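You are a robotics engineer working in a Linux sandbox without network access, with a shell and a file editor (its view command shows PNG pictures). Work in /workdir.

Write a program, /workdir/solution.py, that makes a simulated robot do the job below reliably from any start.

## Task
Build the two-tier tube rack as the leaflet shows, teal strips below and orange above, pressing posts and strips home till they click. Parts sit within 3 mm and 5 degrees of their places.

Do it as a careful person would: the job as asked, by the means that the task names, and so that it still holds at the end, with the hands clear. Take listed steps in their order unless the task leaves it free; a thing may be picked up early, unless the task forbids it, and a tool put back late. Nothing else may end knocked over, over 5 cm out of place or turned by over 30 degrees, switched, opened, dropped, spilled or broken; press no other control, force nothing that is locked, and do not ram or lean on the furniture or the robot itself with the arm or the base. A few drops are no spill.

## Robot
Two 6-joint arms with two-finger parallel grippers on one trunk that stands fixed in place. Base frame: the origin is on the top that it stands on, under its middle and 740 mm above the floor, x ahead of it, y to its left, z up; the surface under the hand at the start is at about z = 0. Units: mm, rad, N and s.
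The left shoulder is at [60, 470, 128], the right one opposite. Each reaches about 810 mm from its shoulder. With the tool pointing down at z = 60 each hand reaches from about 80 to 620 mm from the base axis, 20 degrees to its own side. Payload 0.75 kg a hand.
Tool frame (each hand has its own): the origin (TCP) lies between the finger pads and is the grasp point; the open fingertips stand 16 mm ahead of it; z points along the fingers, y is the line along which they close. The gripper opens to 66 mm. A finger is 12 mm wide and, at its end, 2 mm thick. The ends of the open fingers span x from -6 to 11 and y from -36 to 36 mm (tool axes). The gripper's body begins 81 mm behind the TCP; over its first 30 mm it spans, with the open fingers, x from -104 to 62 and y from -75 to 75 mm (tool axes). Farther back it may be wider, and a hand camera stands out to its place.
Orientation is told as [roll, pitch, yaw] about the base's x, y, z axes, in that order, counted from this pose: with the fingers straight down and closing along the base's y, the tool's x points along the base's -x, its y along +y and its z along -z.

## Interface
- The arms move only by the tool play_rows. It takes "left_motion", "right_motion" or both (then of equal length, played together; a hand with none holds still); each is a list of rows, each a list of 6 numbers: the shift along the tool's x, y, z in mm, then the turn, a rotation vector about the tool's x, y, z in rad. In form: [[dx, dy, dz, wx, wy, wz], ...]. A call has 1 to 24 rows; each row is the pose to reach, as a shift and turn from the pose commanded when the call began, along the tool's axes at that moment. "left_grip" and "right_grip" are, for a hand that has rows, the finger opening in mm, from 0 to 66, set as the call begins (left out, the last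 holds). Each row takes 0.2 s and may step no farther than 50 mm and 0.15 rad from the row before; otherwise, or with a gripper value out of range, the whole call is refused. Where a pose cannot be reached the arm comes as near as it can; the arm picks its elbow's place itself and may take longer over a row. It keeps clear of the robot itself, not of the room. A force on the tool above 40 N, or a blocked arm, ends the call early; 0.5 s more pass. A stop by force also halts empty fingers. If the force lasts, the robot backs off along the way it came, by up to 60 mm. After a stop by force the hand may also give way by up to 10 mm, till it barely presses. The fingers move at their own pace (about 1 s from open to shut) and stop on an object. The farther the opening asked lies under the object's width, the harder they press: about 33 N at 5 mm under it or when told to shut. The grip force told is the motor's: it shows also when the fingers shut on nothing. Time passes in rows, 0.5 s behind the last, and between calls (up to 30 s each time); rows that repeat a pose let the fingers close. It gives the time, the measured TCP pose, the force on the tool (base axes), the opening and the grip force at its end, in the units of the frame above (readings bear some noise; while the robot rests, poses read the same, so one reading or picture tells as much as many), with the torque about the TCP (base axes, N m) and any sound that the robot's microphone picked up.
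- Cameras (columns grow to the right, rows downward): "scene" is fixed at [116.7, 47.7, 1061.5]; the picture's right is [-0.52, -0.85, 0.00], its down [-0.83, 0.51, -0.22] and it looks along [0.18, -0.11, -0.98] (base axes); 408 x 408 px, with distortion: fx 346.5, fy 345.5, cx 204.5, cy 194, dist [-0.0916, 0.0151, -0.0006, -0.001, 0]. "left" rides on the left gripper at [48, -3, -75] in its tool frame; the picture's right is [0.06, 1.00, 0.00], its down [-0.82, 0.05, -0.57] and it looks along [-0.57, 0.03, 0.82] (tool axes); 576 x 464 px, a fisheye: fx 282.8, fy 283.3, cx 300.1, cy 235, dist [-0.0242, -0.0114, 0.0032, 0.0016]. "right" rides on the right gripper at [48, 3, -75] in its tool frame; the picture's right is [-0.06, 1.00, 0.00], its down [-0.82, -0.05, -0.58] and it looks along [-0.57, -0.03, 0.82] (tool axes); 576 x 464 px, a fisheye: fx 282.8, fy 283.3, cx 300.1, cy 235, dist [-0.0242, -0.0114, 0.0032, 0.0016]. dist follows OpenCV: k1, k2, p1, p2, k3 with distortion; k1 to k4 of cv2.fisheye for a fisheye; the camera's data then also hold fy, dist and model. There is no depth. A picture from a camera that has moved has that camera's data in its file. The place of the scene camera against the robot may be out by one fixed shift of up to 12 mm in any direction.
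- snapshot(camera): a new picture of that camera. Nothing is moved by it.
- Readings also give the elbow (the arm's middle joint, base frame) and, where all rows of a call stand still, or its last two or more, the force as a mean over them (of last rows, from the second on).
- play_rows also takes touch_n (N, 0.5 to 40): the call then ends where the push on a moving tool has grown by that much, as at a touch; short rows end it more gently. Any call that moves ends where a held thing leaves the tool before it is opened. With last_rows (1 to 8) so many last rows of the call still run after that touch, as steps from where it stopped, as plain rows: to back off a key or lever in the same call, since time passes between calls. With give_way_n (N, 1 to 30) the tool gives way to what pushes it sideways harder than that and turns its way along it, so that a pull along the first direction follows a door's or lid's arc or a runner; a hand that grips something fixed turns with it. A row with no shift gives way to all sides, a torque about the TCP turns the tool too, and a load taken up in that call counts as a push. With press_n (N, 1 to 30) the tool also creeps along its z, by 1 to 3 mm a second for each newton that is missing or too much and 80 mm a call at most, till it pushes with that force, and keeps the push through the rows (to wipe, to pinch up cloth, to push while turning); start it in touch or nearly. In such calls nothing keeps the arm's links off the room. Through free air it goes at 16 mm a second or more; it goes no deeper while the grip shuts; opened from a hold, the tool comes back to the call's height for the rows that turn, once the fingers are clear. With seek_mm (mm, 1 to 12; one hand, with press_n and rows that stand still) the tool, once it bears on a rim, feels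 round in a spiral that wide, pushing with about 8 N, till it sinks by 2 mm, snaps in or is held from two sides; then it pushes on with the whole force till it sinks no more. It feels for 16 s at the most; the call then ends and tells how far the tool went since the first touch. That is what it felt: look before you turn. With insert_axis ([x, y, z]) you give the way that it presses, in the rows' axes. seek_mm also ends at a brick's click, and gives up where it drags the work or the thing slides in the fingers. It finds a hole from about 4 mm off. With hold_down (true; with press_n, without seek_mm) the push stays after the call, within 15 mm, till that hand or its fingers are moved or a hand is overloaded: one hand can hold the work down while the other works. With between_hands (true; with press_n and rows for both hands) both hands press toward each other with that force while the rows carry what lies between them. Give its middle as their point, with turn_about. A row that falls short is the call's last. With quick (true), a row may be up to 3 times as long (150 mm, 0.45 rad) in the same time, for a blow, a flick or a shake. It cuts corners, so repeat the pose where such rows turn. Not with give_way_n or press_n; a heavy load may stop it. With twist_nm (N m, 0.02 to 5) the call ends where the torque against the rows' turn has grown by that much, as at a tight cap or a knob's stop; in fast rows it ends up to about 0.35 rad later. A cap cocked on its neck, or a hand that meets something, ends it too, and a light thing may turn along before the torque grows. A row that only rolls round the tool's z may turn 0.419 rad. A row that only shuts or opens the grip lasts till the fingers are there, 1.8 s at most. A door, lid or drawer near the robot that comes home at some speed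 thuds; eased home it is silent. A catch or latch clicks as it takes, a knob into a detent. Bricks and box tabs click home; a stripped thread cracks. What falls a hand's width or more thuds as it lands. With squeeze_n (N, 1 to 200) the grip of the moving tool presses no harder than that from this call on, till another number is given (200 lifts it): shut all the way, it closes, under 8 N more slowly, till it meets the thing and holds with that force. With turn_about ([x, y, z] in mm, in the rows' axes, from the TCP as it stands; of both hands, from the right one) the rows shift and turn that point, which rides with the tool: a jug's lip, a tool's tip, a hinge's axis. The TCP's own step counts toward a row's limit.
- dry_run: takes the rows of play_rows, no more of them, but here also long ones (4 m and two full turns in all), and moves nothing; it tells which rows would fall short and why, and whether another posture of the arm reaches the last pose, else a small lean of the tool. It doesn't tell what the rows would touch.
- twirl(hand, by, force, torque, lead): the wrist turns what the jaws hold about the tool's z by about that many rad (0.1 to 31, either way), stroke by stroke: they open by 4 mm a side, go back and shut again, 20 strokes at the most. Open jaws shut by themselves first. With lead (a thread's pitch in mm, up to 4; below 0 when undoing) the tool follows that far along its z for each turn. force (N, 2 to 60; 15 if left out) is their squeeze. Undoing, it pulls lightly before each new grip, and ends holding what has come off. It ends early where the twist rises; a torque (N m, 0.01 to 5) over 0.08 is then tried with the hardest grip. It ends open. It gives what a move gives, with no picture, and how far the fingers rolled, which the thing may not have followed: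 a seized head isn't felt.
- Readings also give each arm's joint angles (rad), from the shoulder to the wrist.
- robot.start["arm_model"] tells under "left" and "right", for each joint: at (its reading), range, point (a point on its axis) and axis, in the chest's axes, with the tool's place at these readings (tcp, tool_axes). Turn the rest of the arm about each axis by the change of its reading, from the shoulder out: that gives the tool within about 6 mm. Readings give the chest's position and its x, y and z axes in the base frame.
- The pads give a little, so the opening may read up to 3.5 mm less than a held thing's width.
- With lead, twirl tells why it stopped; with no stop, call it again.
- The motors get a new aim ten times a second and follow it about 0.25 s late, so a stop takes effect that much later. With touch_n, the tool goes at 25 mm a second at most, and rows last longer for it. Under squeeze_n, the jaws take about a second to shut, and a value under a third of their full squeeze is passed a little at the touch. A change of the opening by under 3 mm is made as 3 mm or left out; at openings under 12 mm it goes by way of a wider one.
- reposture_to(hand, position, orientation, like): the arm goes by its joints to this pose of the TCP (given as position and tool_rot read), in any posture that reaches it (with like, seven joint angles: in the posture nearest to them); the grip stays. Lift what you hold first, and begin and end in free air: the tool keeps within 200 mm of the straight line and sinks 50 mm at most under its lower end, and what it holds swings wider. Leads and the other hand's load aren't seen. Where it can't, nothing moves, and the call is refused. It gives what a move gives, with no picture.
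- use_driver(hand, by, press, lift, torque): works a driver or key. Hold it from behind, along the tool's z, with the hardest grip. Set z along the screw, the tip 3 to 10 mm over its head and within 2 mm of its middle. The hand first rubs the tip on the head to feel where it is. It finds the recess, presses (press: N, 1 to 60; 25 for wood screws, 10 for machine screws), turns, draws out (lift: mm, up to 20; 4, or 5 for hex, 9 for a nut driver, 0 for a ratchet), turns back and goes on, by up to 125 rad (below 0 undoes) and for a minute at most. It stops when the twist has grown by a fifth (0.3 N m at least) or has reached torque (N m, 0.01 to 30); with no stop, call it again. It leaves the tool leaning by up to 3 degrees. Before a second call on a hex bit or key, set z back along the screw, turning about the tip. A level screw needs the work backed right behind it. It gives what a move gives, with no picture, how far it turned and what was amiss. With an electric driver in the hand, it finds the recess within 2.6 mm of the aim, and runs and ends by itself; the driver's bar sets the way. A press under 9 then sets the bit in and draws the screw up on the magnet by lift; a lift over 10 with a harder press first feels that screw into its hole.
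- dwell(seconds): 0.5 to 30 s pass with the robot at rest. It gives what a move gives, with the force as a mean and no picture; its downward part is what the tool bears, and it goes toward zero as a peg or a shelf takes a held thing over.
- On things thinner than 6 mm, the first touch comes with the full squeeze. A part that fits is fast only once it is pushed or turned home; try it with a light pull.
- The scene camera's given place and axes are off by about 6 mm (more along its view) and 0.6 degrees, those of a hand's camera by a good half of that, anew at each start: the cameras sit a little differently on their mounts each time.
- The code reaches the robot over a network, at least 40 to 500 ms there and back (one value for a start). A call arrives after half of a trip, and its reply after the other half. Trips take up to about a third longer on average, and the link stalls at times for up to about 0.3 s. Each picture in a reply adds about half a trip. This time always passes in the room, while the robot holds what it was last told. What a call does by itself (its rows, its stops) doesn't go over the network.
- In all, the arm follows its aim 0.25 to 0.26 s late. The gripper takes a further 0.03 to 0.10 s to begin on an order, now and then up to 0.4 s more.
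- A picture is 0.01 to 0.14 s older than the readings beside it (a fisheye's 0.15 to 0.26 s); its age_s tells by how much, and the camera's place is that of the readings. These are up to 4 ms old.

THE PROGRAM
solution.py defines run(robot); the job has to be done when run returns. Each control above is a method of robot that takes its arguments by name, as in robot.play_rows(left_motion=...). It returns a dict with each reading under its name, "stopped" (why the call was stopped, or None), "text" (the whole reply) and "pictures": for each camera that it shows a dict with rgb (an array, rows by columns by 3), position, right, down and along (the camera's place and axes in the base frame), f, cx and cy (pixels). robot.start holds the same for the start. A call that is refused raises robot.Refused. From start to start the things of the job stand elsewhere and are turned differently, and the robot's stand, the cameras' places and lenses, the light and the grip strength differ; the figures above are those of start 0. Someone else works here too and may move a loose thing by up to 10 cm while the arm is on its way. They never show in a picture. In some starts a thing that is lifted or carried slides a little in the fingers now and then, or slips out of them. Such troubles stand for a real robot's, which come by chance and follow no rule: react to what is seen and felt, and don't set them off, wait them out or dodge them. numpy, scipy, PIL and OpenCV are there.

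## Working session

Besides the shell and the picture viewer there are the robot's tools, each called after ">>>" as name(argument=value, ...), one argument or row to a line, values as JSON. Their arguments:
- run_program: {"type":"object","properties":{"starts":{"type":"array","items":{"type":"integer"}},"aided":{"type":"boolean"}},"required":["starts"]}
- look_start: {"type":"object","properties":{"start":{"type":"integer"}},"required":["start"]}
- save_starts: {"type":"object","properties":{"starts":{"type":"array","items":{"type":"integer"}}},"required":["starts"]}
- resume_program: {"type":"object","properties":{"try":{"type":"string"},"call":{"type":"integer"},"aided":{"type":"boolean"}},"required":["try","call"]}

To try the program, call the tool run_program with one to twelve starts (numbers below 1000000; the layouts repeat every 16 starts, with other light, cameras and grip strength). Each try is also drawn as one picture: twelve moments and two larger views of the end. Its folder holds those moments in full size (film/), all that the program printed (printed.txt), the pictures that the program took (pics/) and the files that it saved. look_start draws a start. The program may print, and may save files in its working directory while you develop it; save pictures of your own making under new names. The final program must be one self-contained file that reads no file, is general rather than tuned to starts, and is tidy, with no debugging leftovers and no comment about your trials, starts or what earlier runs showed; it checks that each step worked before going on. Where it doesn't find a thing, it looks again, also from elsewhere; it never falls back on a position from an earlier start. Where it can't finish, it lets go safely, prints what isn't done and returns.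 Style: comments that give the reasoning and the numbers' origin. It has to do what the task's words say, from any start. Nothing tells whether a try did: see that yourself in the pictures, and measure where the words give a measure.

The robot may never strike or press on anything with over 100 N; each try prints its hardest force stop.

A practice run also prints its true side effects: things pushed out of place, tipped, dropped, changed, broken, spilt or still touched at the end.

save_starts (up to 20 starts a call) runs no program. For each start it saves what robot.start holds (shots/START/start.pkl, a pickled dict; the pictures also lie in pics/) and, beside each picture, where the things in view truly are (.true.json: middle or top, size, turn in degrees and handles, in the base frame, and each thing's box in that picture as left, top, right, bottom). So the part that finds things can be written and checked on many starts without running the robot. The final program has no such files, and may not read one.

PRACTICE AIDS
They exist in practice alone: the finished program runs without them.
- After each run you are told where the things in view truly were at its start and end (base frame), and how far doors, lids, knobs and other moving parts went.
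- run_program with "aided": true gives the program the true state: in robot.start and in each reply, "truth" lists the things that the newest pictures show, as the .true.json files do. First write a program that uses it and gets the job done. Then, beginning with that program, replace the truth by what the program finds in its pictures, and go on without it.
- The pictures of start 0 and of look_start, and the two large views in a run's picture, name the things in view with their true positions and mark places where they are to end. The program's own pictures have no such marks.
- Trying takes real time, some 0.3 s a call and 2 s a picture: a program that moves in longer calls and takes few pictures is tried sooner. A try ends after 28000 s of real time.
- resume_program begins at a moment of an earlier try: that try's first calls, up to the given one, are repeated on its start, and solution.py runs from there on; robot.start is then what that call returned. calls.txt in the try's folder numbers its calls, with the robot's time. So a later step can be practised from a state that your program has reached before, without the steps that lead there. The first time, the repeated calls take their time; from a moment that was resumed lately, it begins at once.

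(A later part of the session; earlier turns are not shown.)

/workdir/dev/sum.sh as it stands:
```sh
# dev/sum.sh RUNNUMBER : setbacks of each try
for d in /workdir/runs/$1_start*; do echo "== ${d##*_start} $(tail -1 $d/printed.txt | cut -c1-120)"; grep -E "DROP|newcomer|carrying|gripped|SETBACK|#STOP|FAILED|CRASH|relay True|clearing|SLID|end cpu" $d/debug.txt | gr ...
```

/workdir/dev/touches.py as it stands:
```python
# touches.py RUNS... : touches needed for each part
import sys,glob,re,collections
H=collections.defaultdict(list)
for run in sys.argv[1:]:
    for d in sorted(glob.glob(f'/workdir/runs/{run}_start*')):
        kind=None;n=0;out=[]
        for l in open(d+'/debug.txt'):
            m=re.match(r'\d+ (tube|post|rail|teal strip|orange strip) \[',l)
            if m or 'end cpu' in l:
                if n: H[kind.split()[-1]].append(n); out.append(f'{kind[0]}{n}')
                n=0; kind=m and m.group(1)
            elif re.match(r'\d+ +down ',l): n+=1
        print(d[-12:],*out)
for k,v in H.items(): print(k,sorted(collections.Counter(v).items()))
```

```bash
cd /workdir && cp -r src src_v8 && ls && wc -l src/*.py && cat dev/build.py && bash dev/sum.sh 026 2>&1 | tail -60
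```

```text
dev
pics
runs
shots
solution.py
src
src_v1
src_v2
src_v3
src_v4
src_v5
src_v6
src_v7
src_v8
start0
   120 src/a_vis.py
   300 src/b_fit.py
   174 src/c_shapes.py
   350 src/d_arm.py
   395 src/e_find.py
   325 src/f_plan.py
   349 src/g_world.py
   630 src/h_job.py
  2643 total
import sys,glob,argparse
# python3 dev/build.py [--final] [--last STEP] [--resume RUN STEP] [extra files] -> solution.py
a=argparse.ArgumentParser(); a.add_argument('extra',nargs='*'); a.add_argument('--last',type=int,default=99); a.add_argument('--resume',nargs=2); a.add_argument('--final',action='store_true'); a=a.parse_args()
s=''.join(open(p).read() for p in sorted(glob.glob('/workdir/src/*.py'))+a.extra)
if not a.final:
    s+=open('/workdir/dev/trace.py').read()+f"_LAST={a.last}\n_RESUME={(a.resume[0],int(a.resume[1])) if a.resume else None}\n"
open('/workdir/solution.py','w').write(s); compile(s,'solution.py','exec')
== 54 The rack is built.
264   relay True 8.0 right [200. -40.   0.]
897 end cpu 64 MB 264
== 60 The rack is built.
846 end cpu 61 MB 262
== 68 The rack is built.
917 end cpu 61 MB 264
== 73 The rack is built.
270     SLID
   (+2)
831 end cpu 64 MB 265
== 87 The rack is built.
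531   #STOP stopped in row 8 (right hand): the held thing left the tool; the commanded pose is now t
536   newcomer 0.55 0.82 [ 498.3 -330.6    7. ] [ 337.4 -245.    36. ]
536     carrying 0.4
541     gripped 22.9 [-16.7   0.6   0.7] [3.7 1.6 0.3]
550   newcomer 0.81 1.14 [232.6 -94.8   4. ] [102.3  22.5   4. ]
815 SETBACK a orange strip is no longer where it was
855   relay True 12.3 left [165. 120.   0.]
865   relay True 11.5 left [130.  80.   0.]
878     SLID
   (+1)
934 end cpu 73 MB 264
== 88 The rack is built.
124     SLID
   (+1)
160 SETBACK a tube does not go in
163     SLID
620 SETBACK a rail is no longer where it was
860     SLID
928 end cpu 66 MB 263
== 89 The rack is built.
126     SLID
755 end cpu 60 MB 264
== 90 The rack is built.
118     SLID
   (+1)
302   clearing rail [481.9  -5.3   0.2] 27.8 [5, 5, 5]
838 end cpu 62 MB 264
```

```bash
cd /workdir && python3 dev/touches.py 026 2>&1 | tail -30; ls runs | tail -20; cat dev/sum.sh
```

```text
/026_start54 t2 t1 p13 p2 p1 p1 r3 r1 o1 o2
/026_start60 t1 t1 p1 p2 p3 p6 r4 r6 o1 o1
/026_start68 t1 t1 p7 p2 p2 p1 r9 r4 o1 o3
/026_start73 t1 t2 p2 p4 p1 p1 r1 r4 o1 o2
/026_start87 t3 t2 p1 p1 p1 p6 r1 r5 o1 o3
/026_start88 t1 t1 p11 p1 p2 p3 r1 r2 o2 o2
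/026_start89 t2 t5 p1 p1 p1 p1 r1 r3 o1 o1
/026_start90 t1 t4 p1 p3 p1 p3 r1 r4 o2 o2
strip [(1, 17), (2, 10), (3, 3), (4, 1), (5, 1)]
post [(1, 16), (2, 6), (3, 4), (4, 1), (6, 2), (7, 1), (11, 1), (13, 1)]
rail [(1, 6), (2, 1), (3, 2), (4, 4), (5, 1), (6, 1), (9, 1)]
024_start80
024_start81
024_start82
024_start83
024_start84
024_start85
025_start80
025_start81
025_start82
025_start84
025_start85
025_start86
026_start54
026_start60
026_start68
026_start73
026_start87
026_start88
026_start89
026_start90
# dev/sum.sh RUNNUMBER : setbacks of each try
for d in /workdir/runs/$1_start*; do echo "== ${d##*_start} $(tail -1 $d/printed.txt | cut -c1-120)"; grep -E "DROP|newcomer|carrying|gripped|SETBACK|#STOP|FAILED|CRASH|relay True|clearing|SLID|end cpu" $d/debug.txt | grep -v "SETBACK stopped" | sed 's/load SLID.*/SLID/' | cut -c1-100 | awk '{k=$2" "$3" "$4" "$5" "$6" "$7" "$8; if(k==p){n++; next} if(n)print "   (+"n")"; n=0; p=k; print}' | head -${2:-14}; done
```

```bash
cd /workdir && cat src/a_vis.py src/b_fit.py
```

```text
from itertools import product

import cv2
import numpy as np
from scipy.optimize import linear_sum_assignment
from scipy.spatial.transform import Rotation


# ---------------------------------------------------------------- poses

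def pose(position=(0, 0, 0), rotation=None):
    T = np.eye(4)
    T[:3, 3] = position
    if rotation is not None:
        T[:3, :3] = rotation
    return T


def rot_x(a):
    return np.array([[1, 0, 0], [0, np.cos(a), -np.sin(a)], [0, np.sin(a), np.cos(a)]])


def rot_y(a):
    return np.array([[np.cos(a), 0, np.sin(a)], [0, 1, 0], [-np.sin(a), 0, np.cos(a)]])


def rot_z(a):
    return np.array([[np.cos(a), -np.sin(a), 0], [np.sin(a), np.cos(a), 0], [0, 0, 1]])


def rot_vec(w):
    return cv2.Rodrigues(np.asarray(w, float))[0]


def inverse(T):
    return pose(-T[:3, :3].T @ T[:3, 3], T[:3, :3].T)


def apply(T, points):
    """Points of T's frame in the outer one; with a stack of poses, for each of them."""
    shift = T[..., None, :3, 3] if T.ndim > 2 else T[:3, 3]
    return np.asarray(points, float) @ np.swapaxes(T[..., :3, :3], -1, -2) + shift


def shifted(T, by):
    T = T.copy()
    T[..., :3, 3] += by
    return T


def nudged(T, step):
    """T shifted by step[:3] and turned by step[3:], both along its own axes."""
    return T @ pose(step[:3], rot_vec(step[3:]))


def step_to(A, B):
    """The step with nudged(A, step) == B."""
    D = inverse(A) @ B
    return np.r_[D[:3, 3], Rotation.from_matrix(D[:3, :3]).as_rotvec()]


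def unit(v):
    v = np.asarray(v, float)
    return v / np.maximum(np.linalg.norm(v, axis=-1, keepdims=True), 1e-9)


def grid_of(*axes):
    return np.stack(np.meshgrid(*axes), -1).reshape(-1, len(axes))


def spread(*sigmas):
    return np.diag(np.square(np.array(sigmas, float)))


# ---------------------------------------------------------------- pictures

class Picture:
    """One camera picture with its lens; `place` is the camera's pose (x right, y down, z along)."""

    def __init__(self, data):
        self.rgb = np.asarray(data["rgb"], np.uint8)
        self.smooth = cv2.GaussianBlur(self.rgb.astype(np.float32), (0, 0), 0.6)
        self.height, self.width = self.rgb.shape[:2]
        self.focal = np.array([data["f"], data.get("fy", data["f"])])
        self.centre = np.array([data["cx"], data["cy"]])
        self.dist = np.asarray(data["dist"], float)
        self.fisheye = data["model"] == "fisheye"
        u, _, vt = np.linalg.svd(np.column_stack([data["right"], data["down"], data["along"]]))
        self.place = pose(data["position"], u @ vt)

    def pixels(self, points):
        """Pixels of points given in the camera's axes (OpenCV's two lens models)."""
        x, y, z = points[..., 0], points[..., 1], points[..., 2]
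        k = self.dist
        if self.fisheye:
            r = np.maximum(np.hypot(x, y), 1e-9)
            t = np.minimum(np.arctan2(r, z), 1.5)
            t2 = t * t
            s = t * (1 + t2 * (k[0] + t2 * (k[1] + t2 * (k[2] + t2 * k[3])))) / r
            return np.stack([x * s, y * s], -1) * self.focal + self.centre
        z = np.maximum(z, 1.0)
        x, y = x / z, y / z
        r2 = np.minimum(x * x + y * y, 2.0)
        s = 1 + r2 * (k[0] + r2 * (k[1] + r2 * k[4]))
        return np.stack([x * s + 2 * k[2] * x * y + k[3] * (r2 + 2 * x * x),
                         y * s + 2 * k[3] * x * y + k[2] * (r2 + 2 * y * y)], -1) * self.focal + self.centre

    def inside(self, uv, margin=3):
        ok = ((uv[..., 0] > margin) & (uv[..., 0] < self.width - 1 - margin)
              & (uv[..., 1] > margin) & (uv[..., 1] < self.height - 1 - margin))
        if self.fisheye:
            ok &= np.linalg.norm(uv - self.centre, axis=-1) < 292 - margin
        return ok

    def colours(self, uv, image=None):
        uv = np.asarray(uv, np.float32)
        flat = uv.reshape(-1, uv.shape[-2], 2)
        got = cv2.remap(self.smooth if image is None else image, flat, None, cv2.INTER_LINEAR,
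                        borderMode=cv2.BORDER_REPLICATE)
        return got.reshape(uv.shape[:-1] + got.shape[2:])


# ---------------------------------------------------------------- shapes

WHITE, BLACK, STEEL, TEAL, ORANGE, FINGER, NOTHING = range(7)
# An edge shows against what lies behind, against a dark recess, or against its own side face. A steel flank
# mirrors what lies beside it; what shows is the band that mirrors the room, some 1.2 mm farther in (0.2 in the hand).
OUTLINE, RECESS, CREASE, BAND = range(4)
BAND_INSET, BAND_DOUBT = 1.2, 0.7


class Shape:
    """A part as boxes and upright cylinders (to tell what hides what), and as points on its edges."""

    def __init__(self, material):
        self.material = material
        self.boxes = np.zeros((0, 2, 3))
        self.cylinders = np.zeros((0, 5))    # x, y, radius, bottom, top
        self.flanks = np.zeros((0, 4))       # x, y, radius, z of points on a cylinder's outline
        self.edges = np.zeros((0, 13))       # point, tangent, into the main face, into the other face, kind

    def box(self, low, high):
        self.boxes = np.r_[self.boxes, [[np.minimum(low, high), np.maximum(low, high)]]]

    def cylinder(self, x, y, radius, bottom, top, points=0):
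        self.cylinders = np.r_[self.cylinders, [[x, y, radius, bottom, top]]]
        for z in bottom + (top - bottom) * (np.arange(points) + 0.5) / max(points, 1):
            self.flanks = np.r_[self.flanks, [[x, y, radius, z]]]

    def _add(self, *columns):
        n = len(columns[0])
        self.edges = np.r_[self.edges, np.column_stack(
            [np.broadcast_to(c, (n, 3)) for c in columns[:4]] + [np.full(n, columns[4])])]

    def line(self, a, b, main, other, points, kind=OUTLINE):
        a, b = np.array(a, float), np.array(b, float)
        self._add(a + np.outer((np.arange(points) + 0.5) / points, b - a), unit(b - a), main, other, kind)

    def arc(self, middle, radius, main, other, points, kind=OUTLINE, span=(0, 2 * np.pi)):
        """Like line, on a level circle; the faces' directions are given as (outward, upward)."""
        a = span[0] + (span[1] - span[0]) * (np.arange(points) + 0.5) / points
        out = np.column_stack([np.cos(a), np.sin(a), 0 * a])
        up = np.array([0, 0, 1.0])
        self._add(middle + radius * out, np.cross(up, out), main[0] * out + main[1] * up,
                  other[0] * out + other[1] * up, kind)

    def edges_from(self, eye):
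        """The edge points, with those of the cylinders' outlines as they are seen from `eye`."""
        if not len(self.flanks):
            return self.edges
        x, y, r, z = np.tile(self.flanks, (2, 1)).T
        side = np.repeat([1, -1], len(self.flanks))
        a = np.arctan2(eye[1] - y, eye[0] - x) + side * np.arccos(
            np.minimum(r / np.hypot(eye[0] - x, eye[1] - y), 1))
        out = np.column_stack([np.cos(a), np.sin(a), 0 * a])
        points = np.column_stack([x, y, z]) + r[:, None] * out
        kind = np.full(len(a), BAND if self.material == STEEL else OUTLINE)
        return np.r_[self.edges, np.column_stack([points, np.tile([0, 0, 1], (len(a), 1)), -out, -out, kind])]

    def hits(self, eye, rays, shrink=0.2):
        """How far along each ray (in ray lengths) the part begins; it is shrunk so as not to hide its own edges."""
        rays = np.where(np.abs(rays) < 1e-9, 1e-9, rays)
        first = np.full(len(rays), np.inf)
        if len(self.boxes):
            a = (self.boxes[:, 0] + shrink - eye) / rays[:, None]
            b = (self.boxes[:, 1] - shrink - eye) / rays[:, None]
            enter, leave = np.minimum(a, b).max(2), np.maximum(a, b).min(2)
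            first = np.where((enter < leave) & (enter > 0), enter, np.inf).min(1)
        if len(self.cylinders):
            x, y, r, bottom, top = self.cylinders.T
            dx, dy, dz = rays.T[:, :, None]
            square = dx * dx + dy * dy
            mid = ((x - eye[0]) * dx + (y - eye[1]) * dy) / square
            half = mid * mid - ((x - eye[0]) ** 2 + (y - eye[1]) ** 2 - (r - shrink) ** 2) / square
            root = np.sqrt(np.maximum(half, 0))
            a, b = (bottom + shrink - eye[2]) / dz, (top - shrink - eye[2]) / dz
            enter = np.maximum(mid - root, np.minimum(a, b))
            leave = np.minimum(mid + root, np.maximum(a, b))
            first = np.minimum(first, np.where((half > 0) & (enter < leave) & (enter > 0), enter, np.inf).min(1))
        return first


X, Y, Z = np.eye(3)


# ---------------------------------------------------------------- fitting shapes to a picture

class Body:
    """Shapes that move as one, with their pose and its covariance (steps as in `nudged`).

    A body that is `carried` has its pose in the camera's axes. One with no covariance stays where it
    is, and one that is not `traced` only hides others.
    """

    def __init__(self, pieces, place, cov=None, carried=False, traced=True):
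        self.pieces, self.place, self.cov = pieces, place, cov
        self.carried, self.traced = carried, traced
        self.seen = self.support = self.firmness = self.evidence = 0


GREY = np.full(3, 1 / 3)
HUE = {TEAL: np.array([-1.0, 0.5, 0.5]), ORANGE: np.array([1.0, -0.3, -0.7])}


def contrast(material, behind, kind, folded):
    """The colour step expected from an edge's far side to its main face: (usable, direction or 0 for any)."""
    step = np.zeros((len(kind), 3))
    alike = behind == material
    if material == STEEL:
        step[kind == RECESS] = GREY
        return ~folded | (kind == RECESS), step
    if material in HUE:
        step[:] = np.where(alike[:, None], GREY, HUE[material])
        return ~alike | (kind != OUTLINE), step
    if material == WHITE:
        step[:] = GREY
        return behind != STEEL, step
    if material == FINGER:
        step[:] = -GREY
        return behind != BLACK, step
    step[:] = np.where(alike[:, None], GREY, -GREY)
    for hue in HUE:
        step[behind == hue] = -HUE[hue]
    return np.where(alike, kind == RECESS, behind != STEEL), step


def visible_edges(picture, camera, bodies, mask=None, inset=BAND_INSET):
    """The edge points that the camera should see: where, across which direction, and how they move."""
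    to_camera = inverse(camera)
    frames = [b.place if b.carried else to_camera @ b.place for b in bodies]
    solids = [(shape, frames[i] @ local) for i, b in enumerate(bodies) for shape, local in b.pieces]
    owners = [i for i, b in enumerate(bodies) for _ in b.pieces]
    rows = []
    for k, (shape, T) in enumerate(solids):
        if bodies[owners[k]].traced and len(shape.edges):
            e = shape.edges_from(inverse(T)[:3, 3])
            turned = (e[:, :12].reshape(-1, 4, 3) @ T[:3, :3].T).reshape(-1, 12)
            turned[:, :3] += T[:3, 3]
            rows.append(np.column_stack([turned, e[:, 12], np.full(len(e), k)]))
    e = np.concatenate(rows)
    uv = picture.pixels(e[:, :3])
    keep = picture.inside(uv) & (e[:, 2] > 15)
    material = np.array([shape.material for shape, _ in solids])
    if mask is not None:
        at = np.clip(uv, 0, [picture.width - 1, picture.height - 1]).astype(int)
        # The camera looks in between the fingers, so they cannot hide the ends of a rod that they hold.
        held = np.array([bodies[i].carried and m in (STEEL, FINGER) for i, m in zip(owners, material)])
        keep &= (mask[at[:, 1], at[:, 0]] == 0) | (held[e[:, 13].astype(int)] & (e[:, 12] != BAND))
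    e, uv = e[keep], uv[keep]
    points, piece = e[:, :3], e[:, 13].astype(int)

    depth = np.array([shape.hits(inverse(T)[:3, 3], points @ T[:3, :3]) for shape, T in solids])
    behind = np.where(np.isfinite(depth.min(0)), material[depth.argmin(0)], NOTHING)
    lens = np.stack([picture.pixels(points + 0.1 * axis) - uv for axis in np.eye(3)], -1) / 0.1
    along = np.einsum("nij,nj->ni", lens, e[:, 3:6])
    across = unit(along[:, ::-1] * [1, -1])
    slope = np.einsum("ni,nij->nj", across, lens)
    sign = np.where((slope * e[:, 6:9]).sum(1) < 0, -1.0, 1.0)[:, None]
    across, slope = across * sign, slope * sign
    folded = (slope * e[:, 9:12]).sum(1) < 0
    # An edge seen end on has no direction in the picture.
    keep = (depth.min(0) > 0.9995) & (np.linalg.norm(along, axis=1) > 0.3 * np.linalg.norm(slope, axis=1))
    # A face's direction vector may carry its width; the edges of a sliver cannot be told apart.
    for face, shown in ((e[:, 6:9], True), (e[:, 9:12], folded)):
        keep &= ~(shown & (np.linalg.norm(face, axis=1) > 1.5) & (np.abs((slope * face).sum(1)) < 3.5))
    step = np.zeros((len(e), 3))
    for m in set(material[piece]):
        mine = material[piece] == m
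        usable, step[mine] = contrast(m, behind[mine], e[mine, 12], folded[mine])
        keep[mine] &= usable
    owner = np.array(owners)[piece]

    moves = np.zeros((len(e), 1 + len(bodies), 6))
    for i, body in enumerate(bodies):
        mine = owner == i
        g = slope[mine] @ frames[i][:3, :3]
        moves[mine, 1 + i] = np.c_[g, np.cross(apply(inverse(frames[i]), points[mine]), g)]
        if not body.carried:
            moves[mine, 0] = -np.c_[slope[mine], np.cross(points[mine], slope[mine])]
    band = (e[:, 12] == BAND) * np.linalg.norm(slope, axis=1)
    inset = inset - np.array([body.carried for body in bodies])[owner]
    # A rod's many flank points say little that is new; its few end points fix its range and its place lengthwise.
    worth = np.where(band > 0, 0.3, np.where(material[piece] == STEEL, 1.5, 1.0))
    found = dict(uv=uv + (inset * band)[:, None] * across, across=across, step=step, owner=owner, piece=piece,
                 worth=worth, band=band, steel=(material[piece] == STEEL) & (behind == NOTHING) & (e[:, 12] != RECESS),
                 moves=np.column_stack([moves.reshape(len(e), 6 + 6 * len(bodies)), band]))
    return {name: value[keep] for name, value in found.items()}


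def edge_strength(picture, edges, reach):
    """For each edge point, the expected kind of contrast at whole pixels up to `reach` across it."""
    across = edges["across"][:, None]
    line = edges["uv"][:, None] + np.arange(-reach, reach + 1)[None, :, None] * across
    # The band on a steel flank fades over a millimetre or two, so from close by it is read on a coarser scale.
    size = np.maximum(edges["band"], 1)[:, None, None]
    outer, inner = [sum(picture.colours(line + size * (k * across + t * across[..., ::-1] * [1, -1]))
                        for t in (-1.3, 0, 1.3)) / 3 for k in (-1, 1)]
    change = (inner - outer) / 2
    strength = np.maximum(np.einsum("nsc,nc->ns", change, edges["step"]), 0)
    free = ~edges["step"].any(1)
    strength[free] = np.sqrt((change[free] ** 2).mean(2))
    # Steel is bluer than the table and the wood; highlights and shadows leave the hue alone.
    steel = edges["steel"]
    gain = np.log((inner[steel] + 8) / (outer[steel] + 8))
    strength[steel] = np.maximum(0.2 * strength[steel] + 75 * (gain[..., 2] - gain[..., 1]), 0)
    return strength * picture.inside(line, 0)


def edge_peaks(strength):
    """Peaks of each profile: a weight of 0 to 1 at its pixel, and its exact offset."""
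    left, mid, right = strength[:, :-2], strength[:, 1:-1], strength[:, 2:]
    peak = (mid > left) & (mid >= right)
    offset = np.arange(mid.shape[1]) - mid.shape[1] // 2 + peak * 0.5 * (right - left) / np.maximum(
        2 * mid - left - right, 1e-6)
    # Grain gives slopes of about 1 grey level a pixel; 4 is a clear edge. Weak peaks beside strong ones count less.
    nearby = cv2.dilate(mid.astype(np.float32), np.ones((1, 9), np.uint8))
    return peak * mid ** 2 / (mid ** 2 + 3.0 ** 2) * np.sqrt(mid / np.maximum(nearby, 1e-6)), offset


def best_step(moves, worth, weight, offset, start, rng):
    """The step, in units of the prior, that lays most edge points on peaks; tried from many random ones."""
    n, size = moves.shape
    reach = weight.shape[1] // 2
    grid = np.arange(-reach, reach + 0.01, 0.5)
    steps = np.r_[np.zeros((1, size)), rng.normal(size=(150, size)) * rng.uniform(0.2, 1.3, (150, 1)) - start]
    rows = np.arange(n) * len(grid)
    for blur, kept in ((3.0, 60), (1.8, 16), (1.0, 1)):
        if blur > reach / 2.5 and kept > 1:
            continue
        near = np.exp(-0.5 * ((grid - np.arange(-reach, reach + 1)[:, None]) / blur) ** 2)
        mass = weight @ near
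        pull = ((weight * offset) @ near - mass * grid) / (mass + 0.3)
        gain = np.log(1 + np.minimum(mass, 1) / 0.3)
        weighted = moves * worth[:, None] * 0.35 / blur ** 2
        solve = np.linalg.inv(0.5 * weighted.T @ moves + np.eye(size))
        for _ in range(7):
            at = np.clip(np.rint((steps @ moves.T + reach) * 2), 0, len(grid) - 1).astype(int) + rows
            steps = steps + (pull.ravel()[at] @ weighted - steps - start) @ solve
        shift = steps @ moves.T
        at = np.clip(np.rint((shift + reach) * 2), 0, len(grid) - 1).astype(int) + rows
        score = 0.35 * (gain.ravel()[at] * (np.abs(shift) < reach)) @ worth - 0.5 * ((steps + start) ** 2).sum(1)
        steps = steps[np.argsort(-score)[:kept]]
    return steps[0]


def nearest_peaks(weight, offset, shift, blur):
    """For each edge point the best peak near `shift`: its offset, and how far it is to be trusted."""
    close = weight / (1 + ((offset - shift[:, None]) / blur) ** 2) ** 2
    best = close.argmax(1)
    rows = np.arange(len(best))
    return offset[rows, best], close[rows, best]


def shares_found(across, found):
    """The share of the edge points that were found: of all, and of those that run in the worst direction."""
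    angles = np.arange(0, np.pi, np.pi / 12)
    weights = (across @ np.array([np.cos(angles), np.sin(angles)])) ** 4
    return found.sum() / max(len(found), 1), ((found @ weights + 1) / (weights.sum(0) + 2)).min() * found.any()


def align(picture, camera, camera_cov, bodies, mask=None, searches=2):
    """Fits the camera's and the bodies' poses to the picture's edges, each held by its covariance.

    The bodies are changed in place. Returns the camera's pose and the covariance of all steps, the
    camera's first.
    """
    covs = [camera_cov] + [np.zeros((6, 6)) if b.cov is None else b.cov for b in bodies]
    root = np.diag([0.0] * 6 * len(covs) + [BAND_DOUBT])
    for i, cov in enumerate(covs):
        values, vectors = np.linalg.eigh(cov)
        root[6 * i:6 * i + 6, 6 * i:6 * i + 6] = vectors * np.sqrt(np.maximum(values, 0))
    root = root[:, np.abs(root).sum(0) > 0]
    priors = [camera] + [b.place for b in bodies]
    state, rng = np.zeros(root.shape[1]), np.random.default_rng(0)
    normal = np.eye(len(state))
    for turn in range(searches + 2):
        edges = visible_edges(picture, camera, bodies, mask, BAND_INSET + root[-1] @ state)
        if len(edges["uv"]) < 8:
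            for body in bodies:
                body.seen = body.support = body.firmness = body.evidence = 0
            break
        moves = edges["moves"] @ root
        doubt = np.percentile(np.linalg.norm(moves, axis=1), 98)
        reach = int(np.clip(2.5 * doubt / (1 + turn), 5, 45)) if turn < searches else 5
        weight, offset = edge_peaks(edge_strength(picture, edges, reach))
        step = best_step(moves, edges["worth"], weight, offset, state, rng) if turn < searches else np.zeros(len(state))
        for blur in (1.5, 1.2, 1.0, 1.0):
            target, trust = nearest_peaks(weight, offset, moves @ step, blur)
            # Neighbouring points err alike, so each counts as if it were good to 1 pixel only.
            weighted = moves * (trust * edges["worth"])[:, None]
            normal = weighted.T @ moves + np.eye(len(state))
            step = np.linalg.solve(normal, target @ weighted - state)
        state = state + step
        poses = [nudged(T, s) for T, s in zip(priors, (root[:-1] @ state).reshape(-1, 6))]
        camera = poses[0]
        for i, body in enumerate(bodies):
            mine = edges["owner"] == i
            body.place, body.seen, body.evidence = poses[1 + i], int(mine.sum()), trust[mine] @ edges["worth"][mine]
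            body.support, body.firmness = shares_found(edges["across"][mine], trust[mine] > 0.25)
    return camera, root @ np.linalg.solve(normal, root.T)
```

```bash
cd /workdir && cat src/c_shapes.py; cat src/d_arm.py | head -200
```

```text
# ---------------------------------------------------------------- the kit
# Sizes in mm, measured in close pictures of the parts. The rack's axes: x along the tubes, y along
# the rails, z up from the table under its middle.

PLATE_TOP = 6.0
RAIL_X = 105.0          # the rails' middle lines
RAIL_TOP = 24.5         # above a rail's foot
POCKET_FLOOR = 11.6
POCKET_PITCH = 28.0
POST_Y = 87.0
PIN_Y = 42.0
POST_FOOT = 6.0         # a post's lower end, in its socket and in the wooden block alike
UPPER_FOOT = 118.0      # an upper rail's foot
TUBE_LENGTH, POST_LENGTH, TUBE_RADIUS = 220.0, 130.0, 6.0


def plate_shape():
    s, a, b, r, z = Shape(WHITE), 122.0, 104.0, 12.7, PLATE_TOP
    s.box((-a, r - b, 0), (a, b - r, z))
    s.box((r - a, -b, 0), (a - r, b, z))
    for k in (1, -1):
        s.line((k * a, r - b, z), (k * a, b - r, z), -k * X, -3 * Z, 30)
        s.line((r - a, k * b, z), (a - r, k * b, z), -k * Y, -3 * Z, 40)
    for i, (u, v) in enumerate([(1, 1), (-1, 1), (-1, -1), (1, -1)]):
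        s.arc((u * (a - r), v * (b - r), z), r, (-1, 0), (0, -3), 4, span=(i * np.pi / 2, (i + 1) * np.pi / 2))
    return s


def rail_shape(upper):
    """A rail with its back wall towards +x. An upper one stands on its bosses, whose sockets face down."""
    s, side, wall, end, top, floor = Shape(BLACK), 9.93, 5.93, 75.6, RAIL_TOP, POCKET_FLOOR
    foot, boss_top = (1.5, 24.6) if upper else (0.0, 20.0)
    s.box((-side, -end, foot), (side, end, floor))
    s.box((wall, -end, foot), (side, end, top))
    ys = np.r_[-end, np.add.outer(np.arange(-2, 3) * POCKET_PITCH, [-6.57, 6.57]).ravel(), end]
    for a, b in ys.reshape(-1, 2):
        s.box((-side, a, foot), (side, b, top))
        s.line((-side, a + 1, top), (-side, b - 1, top), X, -Z, 3)
    for a, b in ys[1:-1].reshape(-1, 2):
        s.line((-side, a + 1, floor), (-side, b - 1, floor), X, -Z, 3)
        s.line((wall, a + 1, top), (wall, b - 1, top), X, -Z, 3, RECESS)
        for y, k in ((a, -1), (b, 1)):
            s.line((1 - side, y, top), (wall - 1, y, top), k * Y, -Z, 3, RECESS)
            s.line((-side, y, floor + 1), (-side, y, top - 1), k * Y, X, 2, RECESS)
    s.line((side, -end, top), (side, end, top), -X, -Z, 26)
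    for k in (1, -1):
        s.line((k * side, -end, foot), (k * side, end, foot), Z, -k * X, 26)
        s.line((-side, k * end, top), (side, k * end, top), -k * Y, -Z, 5)
        for x in (side, -side):
            s.line((x, k * end, 3), (x, k * end, top - 2), -k * Y, -np.sign(x) * X, 3)
        s.cylinder(0, k * POST_Y, 10.05, 0, boss_top, 5)
        s.arc((0, k * POST_Y, boss_top), 10.05, (-1, 0), (0, -1), 18)
        s.arc((0, k * POST_Y, 0), 10.05, (0, 1), (-1, 0), 18)
        if not upper:
            s.arc((0, k * POST_Y, boss_top), 7.4, (1, 0), (0, -1), 10, RECESS)
        s.cylinder(0, k * PIN_Y, 2.6, top - 1, 32.0, 2)
    return s


def strip_shape(hue):
    """A strip along y, with the rib that serves as its handle."""
    s = Shape(hue)
    for a, b, low, top, n in ((9.95, 72.0, 1.5, 8.1, 26), (5.6, 27.8, 7.0, 13.7, 10)):
        s.box((-a, -b, low), (a, b, top))
        for k in (1, -1):
            s.line((k * a, -b, top), (k * a, b, top), -k * X, -Z, n, CREASE)
            s.line((1 - a, k * b, top), (a - 1, k * b, top), -k * Y, -Z, int(a * 0.8), CREASE)
    for k in (1, -1):
        s.line((k * 9.95, -72, 1.5), (k * 9.95, 72, 1.5), 6.6 * Z, -k * X, 13)
        s.line((-9, k * 72, 1.5), (9, k * 72, 1.5), 6.6 * Z, -k * Y, 4)
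        s.arc((0, k * PIN_Y, 8.1), 3.0, (1, 0), (0, -1), 10, RECESS)
    return s


def rod_shape(length, top_only=False):
    """A tube or post along z, about its middle."""
    s = Shape(STEEL)
    s.cylinder(0, 0, TUBE_RADIUS, -length / 2, length / 2, 0 if top_only else int(length / 5))
    for k in (1,) if top_only else (1, -1):
        s.arc((0, 0, k * length / 2), TUBE_RADIUS, (0, -k), (-1, 0), 16)
        s.arc((0, 0, k * length / 2), 5.35, (1, 0), (0, -k), 16, RECESS)
    return s


def sleeve_shape(length):
    """A rod in the rack, a little too thick: it also blots out the rack's edges right beside it."""
    s = Shape(STEEL)
    s.cylinder(0, 0, TUBE_RADIUS + 1.5, -length / 2 - 1.5, length / 2 + 1.5)
    return s


PLATE, LOWER_RAIL, UPPER_RAIL = plate_shape(), rail_shape(False), rail_shape(True)
STRIPS = {hue: strip_shape(hue) for hue in HUE}
TUBE, POST = rod_shape(TUBE_LENGTH), rod_shape(POST_LENGTH)


def rail_place(side, height):
    """A rail on the rack's side +1 or -1, its pockets facing inward."""
    return pose((side * RAIL_X, 0, height), rot_z(0 if side > 0 else np.pi))


def standing_at(x, y):
    """The place of an upright post."""
    return pose((x, y, POST_FOOT + POST_LENGTH / 2), rot_y(-np.pi / 2))


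BASE = [(PLATE, pose())] + [(LOWER_RAIL, rail_place(side, PLATE_TOP)) for side in (1, -1)]

# A loose part's own axes: x along it, z up from its underside (a rod's: from its middle line); a rail's
# back wall is on the -y side.
ALONG = pose(rotation=rot_z(-np.pi / 2))
PIECES = {"tube": [(TUBE, pose(rotation=rot_y(np.pi / 2)))], "post": [(POST, pose(rotation=rot_y(np.pi / 2)))],
          "teal strip": [(STRIPS[TEAL], ALONG)], "orange strip": [(STRIPS[ORANGE], ALONG)],
          "rail": [(UPPER_RAIL, ALONG)]}
LENGTH = {"tube": TUBE_LENGTH, "post": POST_LENGTH, "teal strip": 144.0, "orange strip": 144.0, "rail": 194.0}
RODS = ("tube", "post")
FACINGS = {kind: (0, np.pi) if kind == "rail" else (0,) for kind in PIECES}     # a rail's pockets may face either way
SLEEVES = {kind: [(sleeve_shape(LENGTH[kind]), pose(rotation=rot_y(np.pi / 2)))] for kind in RODS}
# Seen from above, a standing post mirrors the ground around it all the way up; only its top shows well.
STANDING_POST = [(rod_shape(POST_LENGTH, top_only=True), pose(rotation=rot_y(np.pi / 2)))]

# After a fall, a strip or a rail may rest on another side of its cross-section: (half width, height) of its
# corners, and the rolls about its length at which its middle of mass is over a side.
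SECTIONS = {"strip": ([(9.95, 0), (9.95, 8.1), (5.6, 13.7)], (0, 90, -90, 128, -128, 180)),
            "rail": ([(9.95, 0), (9.95, RAIL_TOP)], (0, 90, -90))}


def resting_ways(kind, place):
    """The ways in which a part may lie where it would lie upright at this place: (roll, place, cross-section's corners)."""
    if kind in RODS:
        return [(0, place, None)]
    half, rolls = SECTIONS[kind.split()[-1]]
    ways = []
    for roll in np.radians(rolls):
        corners = np.array([(0, k * y, z) for y, z in half for k in (1, -1)]) @ rot_x(roll).T
        shift = -np.array([0, (corners[:, 1].min() + corners[:, 1].max()) / 2, corners[:, 2].min()])
        for turn in FACINGS[kind]:
            ways.append((roll, place @ pose(shift, rot_x(roll) @ rot_z(turn)), corners + shift))
    return ways


# ---------------------------------------------------------------- the fingers
# Tool axes, with y counted from the fingertip's inner edge; triangulated from pictures at several openings.

TIP = 16.0              # the fingertips stand this far ahead of the TCP
FINGERTIPS = np.array([(3.3, 0, TIP)])      # midway between them
FINGER_OUTLINE = np.array([(8.3, 0, TIP), (8.3, 1.7, TIP), (19.2, 25.8, -38.5), (28, 27, -47), (31, 29, -58),
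                           (20, 70, -70), (-45, 60, -85), (-45, 12, -85), (-27.1, 7.1, -54), (-1.6, 0, TIP)])
KNUCKLE_OUTLINE = np.array([(20, 7, -39), (28.5, 7, -48), (28.5, 27, -48), (20, 27, -60), (20, 9, -60)])


def finger_shape(k):
    s, outline = Shape(FINGER), FINGER_OUTLINE * [1, k, 1]
    s.line(outline[0] - 0.5 * X, outline[-1] + 0.5 * X, k * Y, k * Y, 6)
    s.line(outline[-1], 0.15 * outline[-1] + 0.85 * outline[-2], k * Y, k * Y, 24)
    s.line(outline[1], 0.3 * outline[1] + 0.7 * outline[2], -X, -X, 16)
    return s


def fingers(opening):
    return [(finger_shape(k), pose((0, k * opening / 2, 0))) for k in (1, -1)]


def finger_mask(picture, mount, opening):
    """The pixels that the fingers hide, with a margin of 3."""
    mask = np.zeros((picture.height, picture.width), np.uint8)
    for k in (1, -1):
        for outline in (FINGER_OUTLINE, KNUCKLE_OUTLINE):
            corners = (outline + [0, opening / 2, 0]) * [1, k, 1]
            points = np.linspace(corners, np.roll(corners, -1, 0), 8, endpoint=False, axis=1).reshape(-1, 3)
            cv2.fillPoly(mask, [np.rint(picture.pixels(apply(inverse(mount), points))).astype(np.int32)], 1)
    return cv2.dilate(mask, cv2.getStructuringElement(cv2.MORPH_ELLIPSE, (7, 7)))


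# ---------------------------------------------------------------- the arms
# Six joints: waist, shoulder (from upright), elbow (from stretched), forearm roll, wrist pitch, wrist roll.
# Lengths and ranges come from the robot's arm model; the ranges are kept clear of the stops, of the
# stretched elbow and of the straight wrist, where small moves of the tool need large ones of the joints.

UPPER_ARM, FOREARM, HAND = 305.9, 300.0, 199.8
ARM_KINK = 0.1974       # the upper arm is L-shaped: its chord leans this much at a reading of 0
JOINT_LOW = np.array([-2.2, -1.2, 0.36, -1.9, 0.25, -2.9])
JOINT_HIGH = np.array([2.2, 1.33, 2.6, 1.9, 2.08, 2.9])
COMMAND_LOW, COMMAND_HIGH = JOINT_LOW - [0.1, 0.1, 0.16, 0.1, 0.15, 0.1], JOINT_HIGH + 0.08
DOWN = np.diag([-1.0, 1.0, -1.0])       # the tool's axes at roll = pitch = yaw = 0
SIGN = {"left": 1, "right": -1}
SHOULDER, SINK_STEP = np.eye(6)[1], 0.0065
BEARING = 12.0      # N upward: more than the joints' friction shows, so the hand stands on something


def shoulder_of(side):
    return np.array([60.0, 470.0 * SIGN[side], 128.0])


def chain(shoulder, q):
    """The elbow, the wrist, the joints' axes and the tool's pose."""
    waist = rot_z(q[0])
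    upper, fore = waist @ rot_y(q[1]), waist @ rot_y(q[1] + q[2])
    hand = fore @ rot_z(q[3]) @ rot_y(q[4]) @ rot_z(q[5])
    elbow = shoulder + UPPER_ARM * upper[:, 2]
    wrist = elbow + FOREARM * fore[:, 2]
    axes = np.array([Z, waist[:, 1], waist[:, 1], fore[:, 2], (fore @ rot_z(q[3]))[:, 1], hand[:, 2]])
    return elbow, wrist, axes, pose(wrist + HAND * hand[:, 2], hand)


def tool_at(shoulder, q):
    return chain(shoulder, q)[3]


def jacobian(shoulder, q, point):
    """How a point carried by the tool shifts and how the tool turns with each joint, in base axes."""
    elbow, wrist, axes, _ = chain(shoulder, q)
    return np.r_[np.cross(axes, point - np.array([shoulder, shoulder, elbow, wrist, wrist, wrist])).T, axes.T]


def joints_for(shoulder, T):
    """The elbow-up joint angles for a tool pose, or for many; out of reach, the elbow comes out stretched."""
    wrist = T[..., :3, 3] - HAND * T[..., :3, 2] - shoulder
    x, y, z = np.moveaxis(wrist, -1, 0)
    elbow = np.arccos(np.clip((x * x + y * y + z * z - UPPER_ARM ** 2 - FOREARM ** 2) / (2 * UPPER_ARM * FOREARM), -1, 1))
    waist = np.arctan2(y, x)
    lean = np.arctan2(np.hypot(x, y), z) - np.arctan2(FOREARM * np.sin(elbow), UPPER_ARM + FOREARM * np.cos(elbow))
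    along, across = pointing(waist, lean + elbow), pointing(waist + np.pi / 2, np.pi / 2 + 0 * waist)
    M = np.stack([np.cross(across, along), across, along], -2) @ T[..., :3, :3]
    return np.stack([waist, lean, elbow, np.arctan2(M[..., 1, 2], M[..., 0, 2]), np.arccos(np.clip(M[..., 2, 2], -1, 1)),
                     np.arctan2(M[..., 2, 1], -M[..., 2, 0])], -1)


def pointing(azimuth, lean):
    return np.stack([np.cos(azimuth) * np.sin(lean), np.sin(azimuth) * np.sin(lean), np.cos(lean)], -1)


def between(A, B, share):
    """A pose on the straight way from A to B."""
    return nudged(A, share * step_to(A, B))


class Calibration:
    """A Kalman filter for what the motors' readings leave out, and for where the rack stands.

    Each arm has six joint offsets, a fixed error at the tool, and a further one that drifts as the arm
    travels. Every picture of the rack measures the camera against the rack and so corrects them all.
    """

    OFFSETS = np.array([0.02, 0.025, 0.03, 0.04, 0.05, 0.05])       # "mostly 2 to 6 degrees" in all
    FIXED = np.array([1.5, 1.0, 1.5, 0.005, 0.005, 0.005])          # the camera mount's turn is about 0.3 degrees
    DRIFT = np.array([0.9, 0.9, 0.9, 0.003, 0.003, 0.003])          # what a fit of the above leaves over
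    RACK = slice(36, 39)

    def __init__(self):
        self.state = np.zeros(39)
        self.cov = spread(*np.tile(np.r_[self.OFFSETS, self.FIXED, self.DRIFT], 2), 15, 15, 0.04)

    def part(self, side, index):
        first = 6 * index + (0 if side == "left" else 18)
        return slice(first, first + 6)

    def offsets(self, side):
        return self.state[self.part(side, 0)]

    def tool_error(self, side):
        return nudged(np.eye(4), self.state[self.part(side, 1)] + self.state[self.part(side, 2)])

    @property
    def rack(self):
        x, y, yaw = self.state[self.RACK]
        return pose((x, y, 0), rot_z(yaw))

    def set_rack(self, place, sigmas):
        self.state[self.RACK] = place[0, 3], place[1, 3], np.arctan2(place[1, 0], place[0, 0])
        self.cov[self.RACK] = self.cov[:, self.RACK] = 0
        self.loosen_rack(sigmas)

    def loosen_rack(self, sigmas):
        self.cov[self.RACK, self.RACK] += spread(*sigmas)

    def travelled(self, side, distance):
        kept, drift = np.exp(-distance / 400), self.part(side, 2)
        self.state[drift] *= kept
        self.cov[drift] *= kept
        self.cov[:, drift] *= kept
        self.cov[drift, drift] += spread(*self.DRIFT) * (1 - kept ** 2)

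    def sensitivity(self, arm, q, with_rack):
        """How the state moves the arm's camera, as a step along the camera's axes."""
        tool = arm.true_pose(q)
        camera = tool @ arm.mount
        back = np.kron(np.eye(2), camera[:3, :3].T)

        def carried_by(T):
            axes = T[:3, :3].T
            return back @ np.block([[axes.T, np.cross(axes, camera[:3, 3] - T[:3, 3]).T], [np.zeros((3, 3)), axes.T]])

        H = np.zeros((6, 39))
        H[:, self.part(arm.side, 0)] = back @ jacobian(arm.shoulder, q + self.offsets(arm.side), camera[:3, 3])
        H[:, self.part(arm.side, 1)] = H[:, self.part(arm.side, 2)] = carried_by(tool)
        if with_rack:
            H[:, self.RACK] = -carried_by(pose(self.rack[:3, 3]))[:, [0, 1, 5]]
        return H

    def camera_cov(self, arm, q, with_rack):
        H = self.sensitivity(arm, q, with_rack)
        return H @ self.cov @ H.T + spread(0.15, 0.15, 0.15, 0.0007, 0.0007, 0.0007)    # the readings' noise

    def learn(self, arm, q, camera, cov):
        """Takes over a camera pose (against the rack) that was fitted with camera_cov as its prior."""
        prior = self.camera_cov(arm, q, True)
        gain = self.cov @ self.sensitivity(arm, q, True).T @ np.linalg.inv(prior)
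        self.state = self.state + gain @ step_to(arm.true_pose(q) @ arm.mount, camera)
        self.cov = self.cov + gain @ (cov - prior) @ gain.T


class Setback(Exception):
    """Something went wrong that another attempt may put right."""


class Arm:
    """Moves one arm by its joint readings, making up for the joints' sag and friction.

    A joint comes to rest at command + sag - friction * direction; both are estimated from every move.
    """

    FRICTION = np.array([0.0045, 0.013, 0.012, 0.003, 0.003, 0.003])    # half the dead band seen at reversals
    STIFFNESS = np.array([43e3, 265e3, 227e3, 100e3, 80e3, 10e3])        # N mm/rad: torque readings against lag

    def __init__(self, robot, side, calibration):
        self.robot, self.side, self.calibration = robot, side, calibration
        self.shoulder = shoulder_of(side)
        self.clicked = False
        self.wall = 110.0 if side == "right" else np.inf    # from the shoulder; the survey measures it
        self.note(robot.start)
        self.command, self.load = self.q.copy(), None       # the load's place is in tool axes
        self.direction, self.white = np.zeros(6), np.zeros(2)
        self.play = np.column_stack([[0, 0.012, 0.007, 0, 0, 0], self.FRICTION])
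        self.play_cov = np.array([spread(0.006, 0.3 * f) for f in self.FRICTION])
        self.lens = Picture(robot.start["pictures"][side])
        self.mount = self.read_mount = inverse(self.read_pose(robot.start)) @ self.lens.place
        self.mount_support = 0.4
        self.find_fingers(self.lens)

    def read_pose(self, reply):
        return pose(reply[self.side + "_position"],
                    Rotation.from_euler("xyz", reply[self.side + "_tool_rot"]).as_matrix() @ DOWN)

    def note(self, reply):
        self.reply = reply
        # The pose and the joint angles are read with noise of their own, about 0.2 mm each: take the mean.
        k, angles = -SIGN[self.side], np.array(reply[self.side + "_joint angles"])[[0, 1, 3, 4, 5, 6]]
        by_angles = angles * [k, 1, 1, k, 1, k] + [0, ARM_KINK, -ARM_KINK, 0, 0, 0]
        by_pose = joints_for(self.shoulder, self.read_pose(reply))
        self.q = (by_angles + by_pose) / 2 if np.abs(by_pose - by_angles).max() < 0.02 else by_angles
        self.opening = reply[self.side + "_grip_width"]
        self.force = np.array(reply[self.side + "_ft_force"], float)
        self.clicked |= "heard: snap" in reply.get("text", "")

    def true_pose(self, q=None):
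        q = self.q if q is None else q
        return tool_at(self.shoulder, q + self.calibration.offsets(self.side)) @ self.calibration.tool_error(self.side)

    def joints(self, T):
        """The readings at which the tool truly has this pose."""
        flange = T @ inverse(self.calibration.tool_error(self.side))
        return joints_for(self.shoulder, flange) - self.calibration.offsets(self.side)

    def elbow_room(self, q):
        """A folded arm's upper link, 100 mm wide, sticks out backward: it nears the wall as the waist turns inward."""
        lean, inward = q[..., 1] - ARM_KINK, -SIGN[self.side] * q[..., 0]
        return self.wall - (20 * np.cos(lean) - 300 * np.sin(lean)) * np.sin(inward) - 50 * np.abs(np.cos(inward))

    def off_wall(self, q):
        """The upper link brought forward till it is clear of the wall; the hand keeps its direction and rises."""
        while self.elbow_room(q) < 0 and q[1] < ARM_KINK:
```

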